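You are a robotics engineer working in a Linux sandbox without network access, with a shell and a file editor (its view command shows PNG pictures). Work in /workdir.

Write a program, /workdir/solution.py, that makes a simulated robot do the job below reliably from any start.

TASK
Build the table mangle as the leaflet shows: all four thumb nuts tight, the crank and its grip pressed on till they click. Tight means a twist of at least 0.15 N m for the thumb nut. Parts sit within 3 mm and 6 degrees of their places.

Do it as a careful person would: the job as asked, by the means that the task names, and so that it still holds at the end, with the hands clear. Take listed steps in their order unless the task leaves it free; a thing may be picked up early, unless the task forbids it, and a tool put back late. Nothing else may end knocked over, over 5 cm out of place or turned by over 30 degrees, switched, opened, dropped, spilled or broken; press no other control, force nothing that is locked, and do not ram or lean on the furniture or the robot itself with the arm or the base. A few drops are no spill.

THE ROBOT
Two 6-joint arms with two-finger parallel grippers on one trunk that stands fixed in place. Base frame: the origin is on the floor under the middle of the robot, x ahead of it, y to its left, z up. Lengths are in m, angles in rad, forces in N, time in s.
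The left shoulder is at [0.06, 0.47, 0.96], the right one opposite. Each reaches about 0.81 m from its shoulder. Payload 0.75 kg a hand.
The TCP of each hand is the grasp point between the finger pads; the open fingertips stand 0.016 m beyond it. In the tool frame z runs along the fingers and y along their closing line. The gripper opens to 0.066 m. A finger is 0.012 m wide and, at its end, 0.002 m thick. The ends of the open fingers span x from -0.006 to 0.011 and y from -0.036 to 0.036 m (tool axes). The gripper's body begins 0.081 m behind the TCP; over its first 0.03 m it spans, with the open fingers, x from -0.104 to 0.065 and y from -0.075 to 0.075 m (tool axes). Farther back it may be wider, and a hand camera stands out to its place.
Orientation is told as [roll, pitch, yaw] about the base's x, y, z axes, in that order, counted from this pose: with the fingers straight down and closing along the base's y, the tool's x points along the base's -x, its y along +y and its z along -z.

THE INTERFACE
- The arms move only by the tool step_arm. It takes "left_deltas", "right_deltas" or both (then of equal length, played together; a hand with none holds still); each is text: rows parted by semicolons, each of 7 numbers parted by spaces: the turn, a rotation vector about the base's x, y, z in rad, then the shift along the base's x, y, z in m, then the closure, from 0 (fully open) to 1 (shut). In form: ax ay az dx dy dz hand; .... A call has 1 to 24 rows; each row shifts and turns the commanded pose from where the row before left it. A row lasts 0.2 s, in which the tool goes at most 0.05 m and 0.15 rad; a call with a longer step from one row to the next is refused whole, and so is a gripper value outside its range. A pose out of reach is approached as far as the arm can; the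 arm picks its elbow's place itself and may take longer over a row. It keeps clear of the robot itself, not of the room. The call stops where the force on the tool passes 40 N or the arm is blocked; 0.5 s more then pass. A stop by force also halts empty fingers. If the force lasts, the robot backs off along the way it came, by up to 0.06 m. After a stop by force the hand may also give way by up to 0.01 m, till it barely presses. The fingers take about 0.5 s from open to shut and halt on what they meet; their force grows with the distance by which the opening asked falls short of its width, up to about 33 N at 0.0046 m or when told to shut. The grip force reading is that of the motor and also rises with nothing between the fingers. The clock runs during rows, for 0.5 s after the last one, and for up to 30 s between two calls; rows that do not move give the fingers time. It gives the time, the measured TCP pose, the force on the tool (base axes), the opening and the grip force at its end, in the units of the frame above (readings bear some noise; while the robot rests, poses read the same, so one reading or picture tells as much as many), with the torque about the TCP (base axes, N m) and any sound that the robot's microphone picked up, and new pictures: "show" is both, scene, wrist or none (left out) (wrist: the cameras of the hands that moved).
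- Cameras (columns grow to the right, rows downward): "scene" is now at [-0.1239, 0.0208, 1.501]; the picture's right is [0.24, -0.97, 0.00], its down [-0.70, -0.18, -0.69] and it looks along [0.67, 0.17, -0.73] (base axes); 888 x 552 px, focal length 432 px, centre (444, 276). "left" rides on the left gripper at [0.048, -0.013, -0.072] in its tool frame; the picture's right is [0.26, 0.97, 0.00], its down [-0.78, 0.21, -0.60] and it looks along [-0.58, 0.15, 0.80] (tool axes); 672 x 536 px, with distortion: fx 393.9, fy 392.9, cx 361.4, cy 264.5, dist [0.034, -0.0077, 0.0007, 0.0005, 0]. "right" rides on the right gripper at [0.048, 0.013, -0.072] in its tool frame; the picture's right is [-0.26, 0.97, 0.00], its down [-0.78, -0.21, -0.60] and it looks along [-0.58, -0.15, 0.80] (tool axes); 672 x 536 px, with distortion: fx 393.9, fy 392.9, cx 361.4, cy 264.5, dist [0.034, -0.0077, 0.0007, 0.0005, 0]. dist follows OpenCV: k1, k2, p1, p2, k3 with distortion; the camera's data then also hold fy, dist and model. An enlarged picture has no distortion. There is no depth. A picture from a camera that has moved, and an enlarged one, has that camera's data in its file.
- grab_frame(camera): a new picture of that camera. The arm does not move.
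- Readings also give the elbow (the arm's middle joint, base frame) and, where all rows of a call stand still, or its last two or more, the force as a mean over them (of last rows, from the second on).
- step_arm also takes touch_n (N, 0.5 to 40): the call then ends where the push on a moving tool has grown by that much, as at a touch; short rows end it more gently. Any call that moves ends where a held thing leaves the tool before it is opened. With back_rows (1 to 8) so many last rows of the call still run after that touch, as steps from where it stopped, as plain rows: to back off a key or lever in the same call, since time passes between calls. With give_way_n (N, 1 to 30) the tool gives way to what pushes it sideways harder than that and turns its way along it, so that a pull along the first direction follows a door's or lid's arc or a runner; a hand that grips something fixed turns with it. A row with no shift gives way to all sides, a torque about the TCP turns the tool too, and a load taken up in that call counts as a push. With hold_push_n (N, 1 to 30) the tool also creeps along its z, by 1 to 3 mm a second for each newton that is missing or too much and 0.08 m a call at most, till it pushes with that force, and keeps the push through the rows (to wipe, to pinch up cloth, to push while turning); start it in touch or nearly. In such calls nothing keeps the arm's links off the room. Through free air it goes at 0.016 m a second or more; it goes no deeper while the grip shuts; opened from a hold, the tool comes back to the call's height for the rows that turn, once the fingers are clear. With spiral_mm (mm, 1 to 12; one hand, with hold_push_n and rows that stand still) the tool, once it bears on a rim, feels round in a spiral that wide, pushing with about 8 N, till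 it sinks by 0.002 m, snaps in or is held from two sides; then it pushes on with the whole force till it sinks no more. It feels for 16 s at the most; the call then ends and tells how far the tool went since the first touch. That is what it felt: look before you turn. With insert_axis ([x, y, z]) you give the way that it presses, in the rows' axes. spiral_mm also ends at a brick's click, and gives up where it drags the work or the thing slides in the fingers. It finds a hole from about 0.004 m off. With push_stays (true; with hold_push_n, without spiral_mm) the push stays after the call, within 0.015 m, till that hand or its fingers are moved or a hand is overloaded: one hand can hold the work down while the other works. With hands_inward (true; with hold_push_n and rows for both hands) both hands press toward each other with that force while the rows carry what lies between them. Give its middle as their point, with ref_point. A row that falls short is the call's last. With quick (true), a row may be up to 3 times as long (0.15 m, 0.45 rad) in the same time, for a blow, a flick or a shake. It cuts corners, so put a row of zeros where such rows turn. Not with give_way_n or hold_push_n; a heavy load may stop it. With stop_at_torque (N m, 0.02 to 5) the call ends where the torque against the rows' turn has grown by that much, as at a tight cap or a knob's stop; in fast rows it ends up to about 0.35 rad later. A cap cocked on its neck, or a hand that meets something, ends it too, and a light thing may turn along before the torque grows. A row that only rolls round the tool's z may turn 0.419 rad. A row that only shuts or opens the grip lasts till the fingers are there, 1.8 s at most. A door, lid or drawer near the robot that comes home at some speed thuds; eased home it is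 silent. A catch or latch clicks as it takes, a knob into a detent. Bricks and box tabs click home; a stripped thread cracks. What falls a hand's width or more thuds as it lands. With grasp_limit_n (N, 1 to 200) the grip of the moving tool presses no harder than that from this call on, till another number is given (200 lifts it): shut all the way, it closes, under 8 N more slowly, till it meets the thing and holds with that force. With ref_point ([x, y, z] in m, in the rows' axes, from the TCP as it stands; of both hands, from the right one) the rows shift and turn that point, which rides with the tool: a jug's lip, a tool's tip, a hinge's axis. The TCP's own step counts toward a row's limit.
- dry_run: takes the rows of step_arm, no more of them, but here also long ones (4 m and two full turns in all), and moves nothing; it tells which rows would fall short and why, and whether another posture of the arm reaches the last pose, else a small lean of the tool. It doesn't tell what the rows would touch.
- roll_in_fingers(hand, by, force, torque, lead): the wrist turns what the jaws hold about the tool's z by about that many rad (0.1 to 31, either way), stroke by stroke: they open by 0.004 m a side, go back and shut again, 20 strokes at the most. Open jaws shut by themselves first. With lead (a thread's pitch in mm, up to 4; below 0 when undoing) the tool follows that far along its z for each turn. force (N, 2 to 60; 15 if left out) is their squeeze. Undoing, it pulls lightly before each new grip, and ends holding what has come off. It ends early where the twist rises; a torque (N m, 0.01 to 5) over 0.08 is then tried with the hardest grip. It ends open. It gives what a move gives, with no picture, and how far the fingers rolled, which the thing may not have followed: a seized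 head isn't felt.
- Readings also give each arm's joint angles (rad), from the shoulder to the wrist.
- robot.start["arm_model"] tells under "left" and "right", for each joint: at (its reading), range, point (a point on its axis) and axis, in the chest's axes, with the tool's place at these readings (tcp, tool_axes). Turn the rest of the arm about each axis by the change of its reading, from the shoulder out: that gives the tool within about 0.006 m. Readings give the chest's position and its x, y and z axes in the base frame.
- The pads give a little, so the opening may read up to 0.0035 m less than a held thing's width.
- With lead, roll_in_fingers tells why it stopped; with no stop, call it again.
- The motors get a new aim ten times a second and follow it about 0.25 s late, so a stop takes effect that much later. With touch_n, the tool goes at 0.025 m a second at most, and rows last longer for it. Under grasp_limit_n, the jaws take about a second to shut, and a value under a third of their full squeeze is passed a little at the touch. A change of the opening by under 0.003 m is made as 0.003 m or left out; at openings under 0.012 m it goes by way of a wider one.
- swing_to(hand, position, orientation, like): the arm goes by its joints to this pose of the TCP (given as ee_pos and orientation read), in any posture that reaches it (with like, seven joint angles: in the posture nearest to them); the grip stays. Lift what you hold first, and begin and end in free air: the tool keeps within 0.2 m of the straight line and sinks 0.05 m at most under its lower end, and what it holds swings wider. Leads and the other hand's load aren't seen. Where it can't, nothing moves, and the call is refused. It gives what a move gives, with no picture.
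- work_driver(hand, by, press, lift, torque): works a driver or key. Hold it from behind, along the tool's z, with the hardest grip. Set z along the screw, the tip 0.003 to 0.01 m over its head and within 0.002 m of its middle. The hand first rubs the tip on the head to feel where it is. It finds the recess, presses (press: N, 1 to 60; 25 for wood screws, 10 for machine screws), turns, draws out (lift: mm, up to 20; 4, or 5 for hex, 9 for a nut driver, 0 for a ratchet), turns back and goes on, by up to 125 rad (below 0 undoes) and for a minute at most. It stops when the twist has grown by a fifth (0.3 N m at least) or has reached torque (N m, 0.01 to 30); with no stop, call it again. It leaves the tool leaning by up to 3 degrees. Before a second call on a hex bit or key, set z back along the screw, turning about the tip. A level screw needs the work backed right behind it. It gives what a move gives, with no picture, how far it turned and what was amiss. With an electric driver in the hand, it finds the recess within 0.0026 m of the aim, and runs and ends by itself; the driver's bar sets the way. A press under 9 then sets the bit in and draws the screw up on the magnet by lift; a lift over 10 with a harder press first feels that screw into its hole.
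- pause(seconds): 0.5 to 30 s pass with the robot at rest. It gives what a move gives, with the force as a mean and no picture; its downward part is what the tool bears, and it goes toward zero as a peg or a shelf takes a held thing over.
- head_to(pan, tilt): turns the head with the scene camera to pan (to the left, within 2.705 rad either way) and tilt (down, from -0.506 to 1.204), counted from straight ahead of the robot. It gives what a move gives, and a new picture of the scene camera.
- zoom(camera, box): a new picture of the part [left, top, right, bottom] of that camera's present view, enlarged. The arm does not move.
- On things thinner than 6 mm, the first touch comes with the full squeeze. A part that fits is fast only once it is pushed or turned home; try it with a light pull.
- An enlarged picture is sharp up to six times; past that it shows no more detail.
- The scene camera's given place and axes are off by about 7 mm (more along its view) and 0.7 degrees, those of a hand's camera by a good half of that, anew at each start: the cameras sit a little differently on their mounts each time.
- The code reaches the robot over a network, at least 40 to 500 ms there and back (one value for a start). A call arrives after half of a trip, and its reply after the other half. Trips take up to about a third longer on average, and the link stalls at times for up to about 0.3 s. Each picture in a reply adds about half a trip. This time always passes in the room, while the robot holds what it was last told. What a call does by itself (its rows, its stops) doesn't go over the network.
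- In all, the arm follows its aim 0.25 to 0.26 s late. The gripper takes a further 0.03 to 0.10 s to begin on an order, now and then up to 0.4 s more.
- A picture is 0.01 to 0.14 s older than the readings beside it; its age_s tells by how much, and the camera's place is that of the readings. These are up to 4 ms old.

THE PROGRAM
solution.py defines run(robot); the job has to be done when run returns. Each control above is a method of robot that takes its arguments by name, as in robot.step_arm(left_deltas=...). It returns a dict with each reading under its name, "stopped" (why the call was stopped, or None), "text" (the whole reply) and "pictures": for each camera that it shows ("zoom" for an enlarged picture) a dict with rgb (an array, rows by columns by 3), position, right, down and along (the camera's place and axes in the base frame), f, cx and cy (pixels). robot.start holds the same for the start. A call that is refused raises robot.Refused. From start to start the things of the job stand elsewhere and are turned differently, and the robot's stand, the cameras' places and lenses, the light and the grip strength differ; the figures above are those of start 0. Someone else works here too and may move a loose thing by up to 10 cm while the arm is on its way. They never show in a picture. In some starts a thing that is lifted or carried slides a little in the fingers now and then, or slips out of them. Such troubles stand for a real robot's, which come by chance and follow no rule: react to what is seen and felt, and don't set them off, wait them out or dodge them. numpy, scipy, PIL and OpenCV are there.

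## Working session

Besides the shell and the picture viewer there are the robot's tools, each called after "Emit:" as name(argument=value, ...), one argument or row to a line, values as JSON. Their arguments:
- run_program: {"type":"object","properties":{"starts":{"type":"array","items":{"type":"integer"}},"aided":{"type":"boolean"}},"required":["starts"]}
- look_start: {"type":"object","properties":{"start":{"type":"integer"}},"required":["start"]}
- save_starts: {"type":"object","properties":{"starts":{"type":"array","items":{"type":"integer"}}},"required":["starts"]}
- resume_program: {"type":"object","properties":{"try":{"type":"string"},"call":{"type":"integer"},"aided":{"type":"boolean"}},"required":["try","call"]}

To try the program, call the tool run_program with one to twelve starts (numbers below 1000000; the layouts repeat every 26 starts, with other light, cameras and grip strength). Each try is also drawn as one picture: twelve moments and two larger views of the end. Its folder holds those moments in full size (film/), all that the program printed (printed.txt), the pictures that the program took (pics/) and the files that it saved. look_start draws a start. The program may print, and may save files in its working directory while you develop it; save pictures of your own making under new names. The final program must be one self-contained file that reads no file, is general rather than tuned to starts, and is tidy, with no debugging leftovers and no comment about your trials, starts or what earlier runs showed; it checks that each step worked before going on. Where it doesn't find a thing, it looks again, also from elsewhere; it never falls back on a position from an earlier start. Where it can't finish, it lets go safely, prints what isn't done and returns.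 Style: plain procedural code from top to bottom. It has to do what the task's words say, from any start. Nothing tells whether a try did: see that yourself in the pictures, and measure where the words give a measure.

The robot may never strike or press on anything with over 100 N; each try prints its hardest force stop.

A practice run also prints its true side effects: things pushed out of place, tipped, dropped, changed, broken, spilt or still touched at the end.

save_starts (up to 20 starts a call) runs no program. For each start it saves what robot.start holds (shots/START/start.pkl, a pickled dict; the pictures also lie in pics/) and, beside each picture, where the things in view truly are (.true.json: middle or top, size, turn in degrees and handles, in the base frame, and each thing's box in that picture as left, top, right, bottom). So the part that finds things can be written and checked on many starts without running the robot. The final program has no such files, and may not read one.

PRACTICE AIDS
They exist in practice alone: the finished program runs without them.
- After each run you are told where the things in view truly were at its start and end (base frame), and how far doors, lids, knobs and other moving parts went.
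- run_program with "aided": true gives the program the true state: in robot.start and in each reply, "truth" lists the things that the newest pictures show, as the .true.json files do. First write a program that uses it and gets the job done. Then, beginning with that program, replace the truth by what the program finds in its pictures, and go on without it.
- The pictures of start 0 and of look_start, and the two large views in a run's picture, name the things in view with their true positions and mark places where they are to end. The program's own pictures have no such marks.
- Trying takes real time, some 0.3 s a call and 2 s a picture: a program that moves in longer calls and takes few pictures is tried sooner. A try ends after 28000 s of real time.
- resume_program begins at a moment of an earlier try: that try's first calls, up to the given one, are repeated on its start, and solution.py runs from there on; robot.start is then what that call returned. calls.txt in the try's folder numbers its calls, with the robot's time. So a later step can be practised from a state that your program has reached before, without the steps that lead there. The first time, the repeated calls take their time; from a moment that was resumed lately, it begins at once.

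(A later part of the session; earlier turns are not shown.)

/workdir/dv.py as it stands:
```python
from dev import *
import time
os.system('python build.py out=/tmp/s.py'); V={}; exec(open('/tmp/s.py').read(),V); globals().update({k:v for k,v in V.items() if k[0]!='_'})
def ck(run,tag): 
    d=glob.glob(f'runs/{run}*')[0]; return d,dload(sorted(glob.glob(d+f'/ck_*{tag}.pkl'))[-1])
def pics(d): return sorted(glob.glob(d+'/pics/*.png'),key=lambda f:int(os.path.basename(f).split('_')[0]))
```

```bash
cd /workdir && cat src/84_crank.py && cat w16.py
```

```text
# ---------------------------------------------------------------- the crank's swing

def play_of(thing):
    """The covariance of a mounted thing's step. The crank may also swing round its hub."""
    if thing["name"] != "crank":
        return 25 * BASE_DRIFT if thing["name"] == "base" else spread((0.5, 0.5, 0.2), 0.4)
    axis = thing["pose"][:3, 1]
    swing = np.r_[np.cross(axis, middle_of(thing) - thing["pose"][:3, 3]), axis] * 3 * DEG
    return spread((0.5, 1.2, 0.5), 0.5) + np.outer(swing, swing)


def crank_seat(cell):
    """The crank's pose on the drive roller, its arm hanging straight down."""
    roller_pose = cell["mounted"]["drive roller", 0]["pose"]
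    return pose(carry(roller_pose, -115 * MM * Y), turn_between(Y, roller_pose[:3, 1]))


def swing_of(crank):
    return np.arctan2(crank["pose"][0, 2], crank["pose"][2, 2])


def swung(crank, angle):
    """The crank, turned on round its hub by an angle."""
    crank = dict(crank, pose=crank["pose"] @ pose(R=turn(angle * Y)))
    return dict(crank, cov=play_of(crank))


def find_swing(cell, hand, crank):
    """Finds from the head and from a hand how the mounted crank stands, wherever it has swung to."""
    views = [dict(mangle_view(cell, (-180, -20)), screens=bodies(hand, T=tool(hand))[2:])]
    views += filter(None, [look(cell, hand)])
    others = without(cell["things"], crank) + screens_of(cell, hand) + bodies(hand, T=tool(hand))[:2]
    hanging, last = dict(crank, pose=crank_seat(cell)), swing_of(crank)
    fits = [match(views, [swung(hanging, last + angle)], others, None, (6, 4), gap=4.0) for angle in np.arange(-180, 180, 4) * DEG]
    fit = max(fits, key=lambda fit: fit["counts"][0] * (fit["score"] - 0.2) - 0.3 * fit["strain"] + 2 * np.cos(swing_of(fit["things"][0]) - last))
    crank.update(pose=fit["things"][0]["pose"], cov=fit["covs"][1] + 0.1 * play_of(fit["things"][0]), score=fit["score"])


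def crank_stance(cell, crank, handle, width):
    """The hand, and the tool's poses that carry the crank's handle along its arc to the bottom."""
    obstacles, options, swing = without(cell["things"], crank) + screens_of(cell)[:3], [], swing_of(crank)
    stages = [swung(crank, -share * swing) for share in np.linspace(0, 1, 3 + int(abs(swing) / 0.1))]
    for hand in cell["hands"].values():
        for lean in np.arange(-60, 61, 10) * DEG:
            for tilt in np.arange(0, 61, 10) * DEG:
                R = turn(lean * Y) @ turn(tilt * X) @ turn(np.pi / 2 * Z) @ FINGERS_DOWN
                poses = np.array([pose(carry(stage["pose"], handle) + R @ (4 * MM * Z - TIP), R) for stage in stages])
                options.append((posture_cost(hand, np.r_[poses, backed(poses, HOVER)], 0).max() + abs(tilt - 0.5), hand, poses))
    for cost, hand, poses in sorted(options, key=lambda option: option[0]):
        if cost < NEVER and all(room_at(hand, T, width + 10 * MM, obstacles + [stage]) > 2.5 * MM for T, stage in zip(poses, stages)):
            return hand, poses
    return None, None


def hang_crank(cell, tolerance):
    """Turns the crank by its pin, or by its grip, till its arm points straight down. False if it doesn't get there."""
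    crank = cell["mounted"]["crank", 0]
    handle, width = ((PIN - 24 * Y) * MM, 22 * MM) if ("grip", 0) in cell["mounted"] else ((PIN - 15 * Y) * MM, 7.8 * MM)
    for _ in range(4):
        hand, poses = crank_stance(cell, crank, handle, width) if abs(swing_of(crank)) > tolerance else (None, None)
        if hand is None:
            break
        crank["cov"] = play_of(crank)
        if reach_for(cell, hand, crank, inverse(crank["pose"]) @ poses[0], width):
            opening, swing, start = hand["width"], swing_of(crank), carry(crank["pose"], handle)
            set_fingers(cell, hand, width - 3 * MM)
            arc = [pose(carry(swung(crank, -share * swing)["pose"], handle) - start) @ tool(hand) for share in np.linspace(0, 1, len(poses))[1:]]
            trace(cell, hand, arc, contact=True)
            settle(cell, hand, arc[-1], 0.8 * MM, TIP, 0.005, Y)
            let_go(cell, hand, opening)
            crank.update(swung(crank, -swing))
            withdraw(cell, hand)
        find_swing(cell, hand, crank)
    return abs(swing_of(crank)) <= tolerance
from dv import *
d,c=ck('028_start4','s17'); cell=c['cell']; hand=cell['hands']['right']; crank=cell['mounted']['crank',0]
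H=[p for p in pics(d) if 'zoom' not in p]; O=[int(o[-8:-4]) for o in sorted(glob.glob(d+'/ov/*.jpg'))]
view=dict(view_of(picture(H[O.index(1711)+1])),pose=tool(hand)@hand['mount'])
others=without(cell["things"], crank) + screens_of(cell, hand) + bodies(hand, T=tool(hand))[:2]
hanging,last=dict(crank,pose=crank_seat(cell)),swing_of(crank); t=time.time()
fits = [match([view], [swung(hanging, last + angle)], others, None, (6, 4), gap=4.0) for angle in np.arange(-180, 180, 4) * DEG]
R=sorted([(round(fit["counts"][0] * (fit["score"] - 0.2) - 0.3 * fit["strain"],1),round(swing_of(fit['things'][0])/DEG,1),round(fit['score'],2)) for fit in fits])[::-1]
print(time.time()-t,np.array(R[:8]))
sh={k:h['shoulder'].copy() for k,h in cell['hands'].items()}
for dx,dy in ((.05,0),(.15,0),(.15,-.05),(0,.15),(.05,.15),(0,-.05),(.1,.1)):
    for k,h in cell['hands'].items(): h['shoulder']=sh[k]-[dx-.05,dy,0]
    out=[]
    for sw,hd,w,shp in ((-135,15,7.8,'crank'),(-90,15,7.8,'crank'),(90,15,7.8,'crank'),(135,15,7.8,'crank'),(10,24,22,'crank with grip')):
        t=time.time(); h,poses=crank_stance(cell,swung(dict(hanging,shape=SHAPES[shp]),sw*DEG),(PIN-hd*Y)*MM,w*MM)
        out.append(h and '%s %s %.1fs'%(h['side'],np.round(poses[0][:3,2]*10),time.time()-t))
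    crank['pose']=hanging['pose']; g=loose_parts(cell,'grip')[0]; r=plan(cell,g,goals_of(cell,STEPS[17]))
    print(dx,dy,out, r and (r['hand']['side'],round(float(r['cost']),1),r['stretches']))
```

```bash
cd /workdir && cat src/10_math.py src/20_models.py src/25_parts.py
```

```text
"""Builds the table mangle from the parts on the bench.

Every part has a solid model. Pictures are matched against the models' edges, which tells where
the parts lie, where the hands truly are and how a part sits in the fingers.
"""
import os

os.environ.setdefault("OPENBLAS_NUM_THREADS", "1")

import cv2
import numpy as np
from scipy.linalg import block_diag
from scipy.sparse import csr_matrix
from scipy.spatial import ConvexHull, cKDTree

cv2.setNumThreads(1)
MM = 0.001
DEG = np.pi / 180
X, Y, Z = np.eye(3)
EDGE_KEYS = ("points", "along", "n1", "n2", "sharp", "length", "rank")


# ---------------------------------------------------------------- poses (4 x 4 matrices)

def unit(v):
    v = np.asarray(v, float)
    return v / np.maximum(np.linalg.norm(v, axis=-1, keepdims=True), 1e-12)


def norm(v):
    return float(np.linalg.norm(v))


def turn(vector):
    """The rotation matrix of a rotation vector."""
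    return cv2.Rodrigues(np.asarray(vector, float))[0]


def turn_vector(R):
    axis = np.array([R[2, 1] - R[1, 2], R[0, 2] - R[2, 0], R[1, 0] - R[0, 1]]) / 2
    sine, cosine = norm(axis), (np.trace(R) - 1) / 2
    if sine < 1e-4 and cosine < 0:
        return cv2.Rodrigues(np.ascontiguousarray(R))[0].ravel()
    return axis * (np.arctan2(sine, cosine) / sine if sine > 1e-9 else 1.0)


def turn_between(a, b):
    """The shortest rotation that takes direction a to direction b."""
    axis = np.cross(a, b)
    if norm(axis) < 1e-9:
        axis = np.cross(a, X if abs(a[0]) < 0.9 else Y)
    return turn(unit(axis) * angle_between(a, b))


def angle_between(a, b):
    return float(np.arccos(np.clip(unit(a) @ unit(b), -1, 1)))


def pose(at=(0, 0, 0), R=None):
    T = np.eye(4)
    T[:3, 3] = at
    if R is not None:
        T[:3, :3] = R
    return T


def spot(x, y, z, R=None):
    """A pose given in millimetres."""
    return pose(np.array([x, y, z]) * MM, R)


def inverse(T):
    return pose(-T[:3, :3].T @ T[:3, 3], T[:3, :3].T)


def carry(T, points):
    return np.asarray(points) @ T[:3, :3].T + T[:3, 3]


def nudge(step, pivot):
    """The motion that turns by step[3:] about the pivot and shifts it by step[:3]."""
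    R = turn(step[3:])
    return pose(pivot + step[:3] - R @ pivot, R)


def step_of(motion, pivot):
    return np.r_[carry(motion, pivot) - pivot, turn_vector(motion[:3, :3])]


def about(point, vector):
    """The motion that turns by a rotation vector about a point."""
    return nudge(np.r_[0, 0, 0, vector], point)


def spread(shift, angle):
    """The covariance of a step, from its deviations in mm and degrees (one or three of each)."""
    return np.diag(np.r_[np.ones(3) * shift * MM, np.ones(3) * angle * DEG] ** 2)


# ---------------------------------------------------------------- solid models

def solid(corners):
    """The convex hull of corners (mm): its planes, and its edges with their two face normals."""
    corners = np.unique(np.round(np.asarray(corners, float), 6), axis=0) * MM
    hull = ConvexHull(corners)
    edges = []
    for face, (triangle, neighbours) in enumerate(zip(hull.simplices, hull.neighbors)):
        for k, other in enumerate(neighbours):
            n1, n2 = hull.equations[face, :3], hull.equations[other, :3]
            if other > face and n1 @ n2 < 0.9999:
                edges.append([corners[triangle[k - 1]], corners[triangle[k - 2]], n1, n2])
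    distinct = np.unique(np.round(hull.equations, 4) + 0.0, axis=0, return_index=True)[1]
    return {"planes": hull.equations[distinct], "corners": corners[hull.vertices], "edges": np.array(edges)}


def block(x, y, z, top=0.0, foot=0.0, corner=0.0):
    """A box between the given bounds, its top, foot and upright corners bevelled."""
    def outline(inset, height):
        (x0, x1), (y0, y1) = sorted(x), sorted(y)
        arc = np.linspace(0, np.pi / 2, 5)
        radius = max(corner - inset, 0.0)
        keep = inset + radius
        return [(cx + sx * radius * np.cos(a), cy + sy * radius * np.sin(a), height) for a in arc
                for cx, sx in ((x0 + keep, -1), (x1 - keep, 1)) for cy, sy in ((y0 + keep, -1), (y1 - keep, 1))]
    return solid(outline(foot, z[0]) + outline(0, z[0] + foot) + outline(0, z[1] - top) + outline(top, z[1]))


def circle(radius, centre, axis):
    count = 48 if radius > 12 else 32 if radius > 5 else 20
    a = np.arange(count)[:, None] * 2 * np.pi / count
    u = unit(np.cross(axis, X if abs(axis[0]) < 0.9 else Y))
    return np.asarray(centre) + radius * 1.003 * (np.cos(a) * u + np.sin(a) * np.cross(axis, u))


def rod(radius, ends, axis=Z, at=(0, 0, 0), bevels=(0, 0)):
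    """A cylinder along an axis through a point, its two ends bevelled."""
    (a, b), (p, q) = ends, bevels
    profile = [(radius - p, a), (radius, a + p), (radius, b - q), (radius - q, b)]
    return solid(np.vstack([circle(r, np.asarray(at) + h * axis, axis) for r, h in profile]))


def mark(outline, normal):
    """The edges of a closed outline (mm) on a face, such as the rim of a hole."""
    outline = np.asarray(outline, float) * MM
    return np.array([[a, b, normal, normal] for a, b in zip(outline, np.roll(outline, 1, 0))])


def hole(radius, centre, normal):
    return mark(circle(radius, centre, normal), normal)


def square(x, y, z):
    return mark([(x[0], y[0], z), (x[1], y[0], z), (x[1], y[1], z), (x[0], y[1], z)], Z)


def depth_in(body, points):
    """How deep points lie in a solid (below zero: outside)."""
    return -(points @ body["planes"][:, :3].T + body["planes"][:, 3]).max(axis=1)


def wire(solids, spacing):
    """Points along all edges of the solids, for finding collisions."""
    points = np.vstack([np.linspace(a, b, int(norm(b - a) / (spacing * MM)) + 2) for body in solids for a, b in body["edges"][:, :2]])
    return points[np.unique(np.round(points / (spacing * MM)), axis=0, return_index=True)[1]]


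def shape(solids, marks=(), spacing=1.0):
    """A model: solids, and points along those of their edges that no other solid covers."""
    rows = []
    for index, edges in enumerate([body["edges"] for body in solids] + list(marks)):
        lengths = np.linalg.norm(edges[:, 1] - edges[:, 0], axis=1)
        counts = np.maximum(1, np.round(lengths / (spacing * MM))).astype(int)
        share = np.concatenate([(np.arange(n) + 0.5) / n for n in counts])[:, None]
        a, b, n1, n2 = np.repeat(edges, counts, axis=0).transpose(1, 0, 2)
        points, free = a + share * (b - a), np.ones(len(a), bool)
        for other in solids[:index] + solids[index + 1:] if index < len(solids) else []:
            for out, back in ((n1, n2), (n2, n1)):
                free &= depth_in(other, points + 0.1 * MM * (out - 0.5 * unit(back - out * (out * back).sum(1)[:, None]))) < 0
        sharp = ((n1 * n2).sum(1) < 0.9) | (index >= len(solids))
        rows.append(np.c_[points, unit(b - a), n1, n2, sharp, np.repeat(lengths / counts, counts)][free])
    rows = np.vstack(rows)
    corners = np.vstack([body["corners"] for body in solids])
    low, high = corners.min(0), corners.max(0)
    return {"solids": solids, "points": rows[:, :3], "along": rows[:, 3:6], "n1": rows[:, 6:9], "n2": rows[:, 9:12],
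            "sharp": rows[:, 12] > 0, "length": rows[:, 13], "rank": np.arange(len(rows)) * 0.6180339887 % 1,
            "corners": corners, "wire": wire(solids, 2 * spacing), "low": low, "high": high, "middle": (low + high) / 2, "radius": norm(high - low) / 2}


def middle_of(thing):
    return carry(thing["pose"], thing["shape"]["middle"])


def gap_between(a, b, limit):
    """About how far two things are apart (below zero: how deep they overlap), limit at the most."""
    for p, q in ((a, b), (b, a)):
        middle = carry(inverse(q["pose"]), middle_of(p))
        if norm(middle - np.clip(middle, q["shape"]["low"], q["shape"]["high"])) > p["shape"]["radius"] + limit:
            return limit
    for p, q in ((a, b), (b, a)):
        points = carry(inverse(q["pose"]) @ p["pose"], p["shape"]["wire"])
        points = points[np.all((points > q["shape"]["low"] - limit) & (points < q["shape"]["high"] + limit), axis=1)]
        for body in q["shape"]["solids"] if len(points) else ():
            limit = min(limit, -depth_in(body, points).max())
    return limit


def gap_to(thing, others, limit):
    for other in others:
        limit = gap_between(thing, other, max(limit, 0.0)) if limit > 0 else limit
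    return limit


# ---------------------------------------------------------------- the bench, the parts and the hands (mm)
# Parts are drawn as they stand in the finished mangle: x to the back, y to the left, z up.

BOTH = (-1, 1)
PIN = np.array([0, -21.7, -51.6])


def span(half, middle=0.0):
    return middle - half, middle + half


def frame_leg(side):
    return solid([(side * x, s * y, z) for s in BOTH for x, y, z in (
        (8.6, 8, 36), (36, 8, 36), (8.6, 8, 141.2), (36, 8, 141.2), (9.8, 6.8, 143), (34.8, 6.8, 143))])


def roller(stub):
    return shape([rod(20, span(80), Y, bevels=(2, 2)), rod(8, (80, 113), Y), rod(8, (-113, -80), Y)]
                 + [rod(4, (-133, -113), Y, bevels=(0.5, 0))] * stub, spacing=1.5)


def crank(*more):
    return shape([rod(11, (-22, 0), Y), block(span(6.6), (-21.7, -14.4), (-58, -6), foot=0.7, corner=0.7), rod(3.9, (-46, -21.7), Y, PIN * Z, (0.6, 0)), *more],
                 [hole(5.3, (0, 0, 0), Y), hole(5.3, (0, -22, 0), -Y)], spacing=0.7)


def pan():
    """The pan: four walls, a floor, and the edges of its rounded outline."""
    walls = [block(span(0.7, s * 48.3), span(77), (0, 19.6)) for s in BOTH] + [block(span(48), span(0.7, s * 77.3), (0, 19.6)) for s in BOTH]
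    hull = shape([block(span(49), span(78), (0, 19.6), foot=1.3, corner=5)], spacing=1.5)
    return dict(shape(walls + [block(span(48), span(77), (0, 1.5))], spacing=2), **{key: hull[key] for key in EDGE_KEYS})


def finger(side):
    """A finger, its pad in the plane y = 0. Only the outline near its tip is matched in pictures."""
    wedge = solid([(x, side * y, 16) for x in (-1.55, 8.35) for y in (0.14, 1.86)]
                  + [(x, side * y, -36) for x in (-19.8, 18.75) for y in (5.1, 24.7)])
    root = solid([(x, side * y, z) for z, xs, ys in ((-36, (-20, 20), (5, 26)), (-42, (-27, 27), (5, 31)), (-52, (-28, 28), (5, 33)),
                                                     (-70, (-24, 24), (5, 33))) for x in xs for y in ys])
    model = shape([wedge, root], spacing=0.8)
    keep = model["points"][:, 2] > -22 * MM
    return dict(model, **{key: model[key][keep] for key in EDGE_KEYS if key != "sharp"}, sharp=np.zeros(keep.sum(), bool))


SHAPES = {
    "board": shape([block((-230.4, 69.8), span(369.8), (-10, 0))], spacing=3),
    "holders": shape(
        [block(span(43, 5.2), span(15, y), (0, 14.1)) for y in (255, 330)]
        + [block(span(3.3, x + s * 12.4), span(4.9, y), (0, 26.3), top=0.6) for x in (-121.2, -191.2) for y in (-100, 100) for s in BOTH]
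        + [block(span(9.1, x), span(4.9, y), (0, 16)) for x in (-121.2, -191.2) for y in (-100, 100)]
        + [rod(4.6, (0, 9.4), at=(35.3, -347, 0)), block((-18.4, -8.8), span(7.8, -347), (0, 13.5))],
        [square(span(37, 5.2), span(9, y), 14.11) for y in (255, 330)], spacing=1.5),
    "base": shape(
        [block(span(59.8), span(112.3), (3.5, 16.2), top=1.5, corner=1.6)]
        + [block(span(41.6), span(13.5, s * 95), (16.2, 36), top=1.3) for s in BOTH]
        + [block(span(2, s * 53.3), span(49.7), (16.2, 21.2), top=1) for s in BOTH],
        [square(span(37.6), span(9.5, s * 95), 36.01) for s in BOTH], spacing=1.5),
    "drip pan": pan(),
    "frame": shape([block(span(36), span(8), (0, 36))] + [frame_leg(s) for s in BOTH]
                   + [rod(3, (143, 158), at=(s * 24, 0, 0), bevels=(0, 0.9)) for s in BOTH], spacing=1.0),
    "lower bearing": shape(
        [block(span(8.05), span(13.6), (0, 15.9))]
        + [block((s * 8.05, s * 16), (t * 8.6, t * 13.6), (0, 15.9)) for s in BOTH for t in BOTH]
        + [block((s * 8.6, s * 16), (t * 8.6, t * 13.6), (15.9, 22.7), top=1.2) for s in BOTH for t in BOTH], spacing=0.7),
    "upper bearing": shape(
        [block(span(8.05), span(13.6), (6.8, 22.8)), rod(3, (22.8, 31.8), bevels=(0, 0.9))]
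        + [block((s * 8.05, s * 16), (t * 8.6, t * 13.6), (6.8, 22.8)) for s in BOTH for t in BOTH]
        + [block((s * 8.6, s * 16), (t * 8.6, t * 13.6), (0, 6.8), foot=1.2) for s in BOTH for t in BOTH], spacing=0.7),
    "drive roller": roller(1),
    "top roller": roller(0),
    "buffer": shape([block(span(7.9), span(13.9), (0, 17.6))], [hole(3.85, (0, 0, 17.6), Z), hole(3.85, (0, 0, 0), -Z)], spacing=0.7),
    "top bar": shape(
        [block(span(35.9), (s * 83.1, s * 106.9), (0, 7.8)) for s in BOTH]
        + [block(span(14.7), span(83.1), (0, 7.7)), block(span(8), span(61.5), (7.7, 26), top=2)],
        [hole(3.95, (s * 24, t * 95, 7.8), Z) for s in BOTH for t in BOTH], spacing=1.2),
    "thumb nut": shape([rod(8.05, (0, 3.8)), rod(10.8, (3.8, 14.9))], [hole(3.95, (0, 0, 14.9), Z), hole(3.95, (0, 0, 0), -Z)], spacing=0.7),
    "crank": crank(),
    "grip": shape([rod(11, (-40, 0), Y, bevels=(2.5, 0))], [hole(5.1, (0, 0, 0), Y)], spacing=0.7),
    "crank with grip": crank(rod(11, (-41, -1), Y, PIN, (2.5, 0))),
    "table": shape([block((-236, 330), span(388), (-40, -10))], spacing=8),
    "leaflet": shape([solid([(x + back, y, z) for x, z in ((84, -10), (176, 288)) for y in (-232, 204) for back in (0, 40)])], spacing=8),
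    "palm": shape([block((-36, 40), span(76), (-94, -66)), block((42, 66), span(12), (-91, -68)), block((-28, 28), span(28), (-140, -94)),
                   solid([(x, y, z) for y in span(29) for x, z in ((-28, -108), (-28, -125), (-66, -128), (-106, -107), (-93, -83), (-55, -100))])],
                  spacing=4),
    "wrist": shape([block(span(38), span(36), (-222, -135))], spacing=6),
    "forearm": shape([block(span(30), span(38), (-110, 15)), block(span(27), span(30), (-300, -110))], spacing=8),
    "upper arm": shape([block((-65, 35), span(45), (0, 340))], spacing=12),
    "platform": shape([block((-300, 183), span(700), (-170, -124))] + [rod(72, (-124, 25), at=(60, s * 470, 0)) for s in BOTH], spacing=8),
    "left finger": finger(1),
    "right finger": finger(-1),
}


# ---------------------------------------------------------------- what is known of each kind of part

def spins(axis, count):
    return [turn(axis * 2 * np.pi * k / count) for k in range(count)]


def around(axis, centres, width, depth, cost=0.0):
    """Pinches across a cylinder, from all sides."""
    return [(centre, R @ X, width, depth, cost) for centre in centres for R in spins(axis, 24)[:12]]


# count; colour; the turns that leave it looking the same; the directions that point down when it
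# lies stably; where its holder keeps it; and its pinches: middle (mm), closing line, width (mm), how
# far the fingertips pass that middle (mm), cost.
KINDS = {
    "drip pan": dict(
        count=1, colour="steel", same=spins(Z, 2), downs=[-Z], homes=[],
        pinches=[((s * 48.3, y, 10), X, 1.4, 2, abs(y) / 60) for s in BOTH for y in (-55, -28, 0, 28, 55)]
        + [((x, s * 77.3, 10), Y, 1.4, 2, 0.7 + abs(x) / 60) for s in BOTH for x in (-25, 0, 25)]),
    "frame": dict(
        count=2, colour="green", same=spins(Z, 2), downs=[-Z, Y], homes=[spot(5.2, y, 0) for y in (255, 330)],
        pinches=[((s * 21, 0, z), Y, 16, 2, cost) for s in BOTH for z, cost in ((110, 0), (95, 0.2))]),
    "lower bearing": dict(
        count=2, colour="brass", same=spins(Z, 2), downs=[-Z, Z, Y, X], homes=[],
        pinches=[((0, 0, 8.5), Y, 27.2, 1, 0), ((0, 0, 9.5), X, 16.1, 1, 1), ((0, 0, 5), Y, 27.2, 1, 0.5)]
        + [((s * 10, 0, 13), Y, 27.2, 1, 2) for s in BOTH] + [((0, s * 11, 12), X, 32, 1, 2.5) for s in BOTH]),
    "upper bearing": dict(
        count=2, colour="cream", same=spins(Z, 2), downs=[-Z, Y, X], homes=[],
        pinches=[((0, 0, 14), Y, 27.2, 1, 0), ((0, 0, 16), X, 16.1, 1, 1), ((0, 0, 18), Y, 27.2, 1, 0.7)]
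        + [((s * 10, 0, 14), Y, 27.2, 1, 2) for s in BOTH] + [((0, s * 11, 14), X, 32, 1, 2.5) for s in BOTH]),
    "drive roller": dict(
        count=1, colour="blue", same=spins(Y, 24), axis=Y, downs=[-Z], homes=[spot(-191.2, 0, 24)],
        pinches=[pinch for y in (-28, -14, 0, 14, 28) for pinch in around(Y, [(0, y, 0)], 40, 5, abs(y) / 25)]),
    "top roller": dict(
        count=1, colour="cream", same=spins(Y, 24), axis=Y, downs=[-Z], homes=[spot(-121.2, 0, 24)],
        pinches=[pinch for y in (-28, -14, 0, 14, 28) for pinch in around(Y, [(0, y, 0)], 40, 5, abs(y) / 25)]),
    "buffer": dict(
        count=2, colour="red", same=spins(Z, 2) + [turn(np.pi * X), turn(np.pi * Y)], downs=[-Z, X, Y], homes=[],
        pinches=[((0, 0, 8.8), Y, 27.8, 1, 0), ((0, 0, 8.8), X, 15.8, 1, 0.3), ((0, 0, 8.8), Z, 17.6, 1, 0.3)]),
    "top bar": dict(
        count=1, colour="green", same=spins(Z, 2), downs=[-Z], homes=[],
        pinches=[((0, y, 15), X, 16, 1, abs(y) / 25) for y in (-30, -15, 0, 15, 30)]),
    "thumb nut": dict(
        count=4, colour="black", same=spins(Z, 24), axis=Z, downs=[-Z, Z, X], homes=[],
        pinches=around(Z, [(0, 0, 9)], 21.6, 1.5)),
    "crank": dict(
        count=1, colour="steel", same=[np.eye(3)], downs=[unit([1, 0, -0.076]), unit([-1, 0, -0.076]), Y],
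        homes=[spot(35.3, -347, 0, np.column_stack([-Y, -Z, X]))],
        pinches=around(Y, [(0, -11, 0)], 22, 2.5) + around(Y, [(0, -7, 0)], 22, 2.5, 0.4) + around(Y, [(0, -4.5, 0)], 22, 2.5, 1)
        + around(Y, [(0, -31, -51.7)], 7.8, 1.5, 2.5) + [((0, -18, -22), X, 13.2, 2, 2), ((0, -18, -24), Y, 7.3, 3, 2)]),
    "grip": dict(
        count=1, colour="red", same=spins(Y, 24), axis=Y, downs=[-Z, Y], homes=[],
        pinches=around(Y, [(0, -22, 0)], 22, 2.5) + around(Y, [(0, -29, 0)], 22, 2.5, 0.4)),
}


def thing_at(name, T, **more):
    return dict(name=name, shape=SHAPES[name], pose=T, **more)


def centred(name, R, middle):
    """The pose of a part that is turned by R and has its middle at the given point."""
    return pose(middle - R @ SHAPES[name]["middle"], R)


def lying_turns(name, count):
    """The orientations in which a part lies stably, count to a full turn about the vertical."""
    kind = KINDS[name]
    return [yaw @ turn_between(down, -Z) for down in kind["downs"]
            for yaw in spins(Z, count)[:1 if abs(kind.get("axis", 0 * Z) @ down) > 0.9 else count]]


def turn_apart(name, A, B):
    """The angle between two orientations of a part, its symmetry aside."""
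    kind = KINDS[name]
    if "axis" in kind:
        return angle_between(A @ kind["axis"], B @ kind["axis"])
    return min(norm(turn_vector(A.T @ B @ same)) for same in kind["same"])
```

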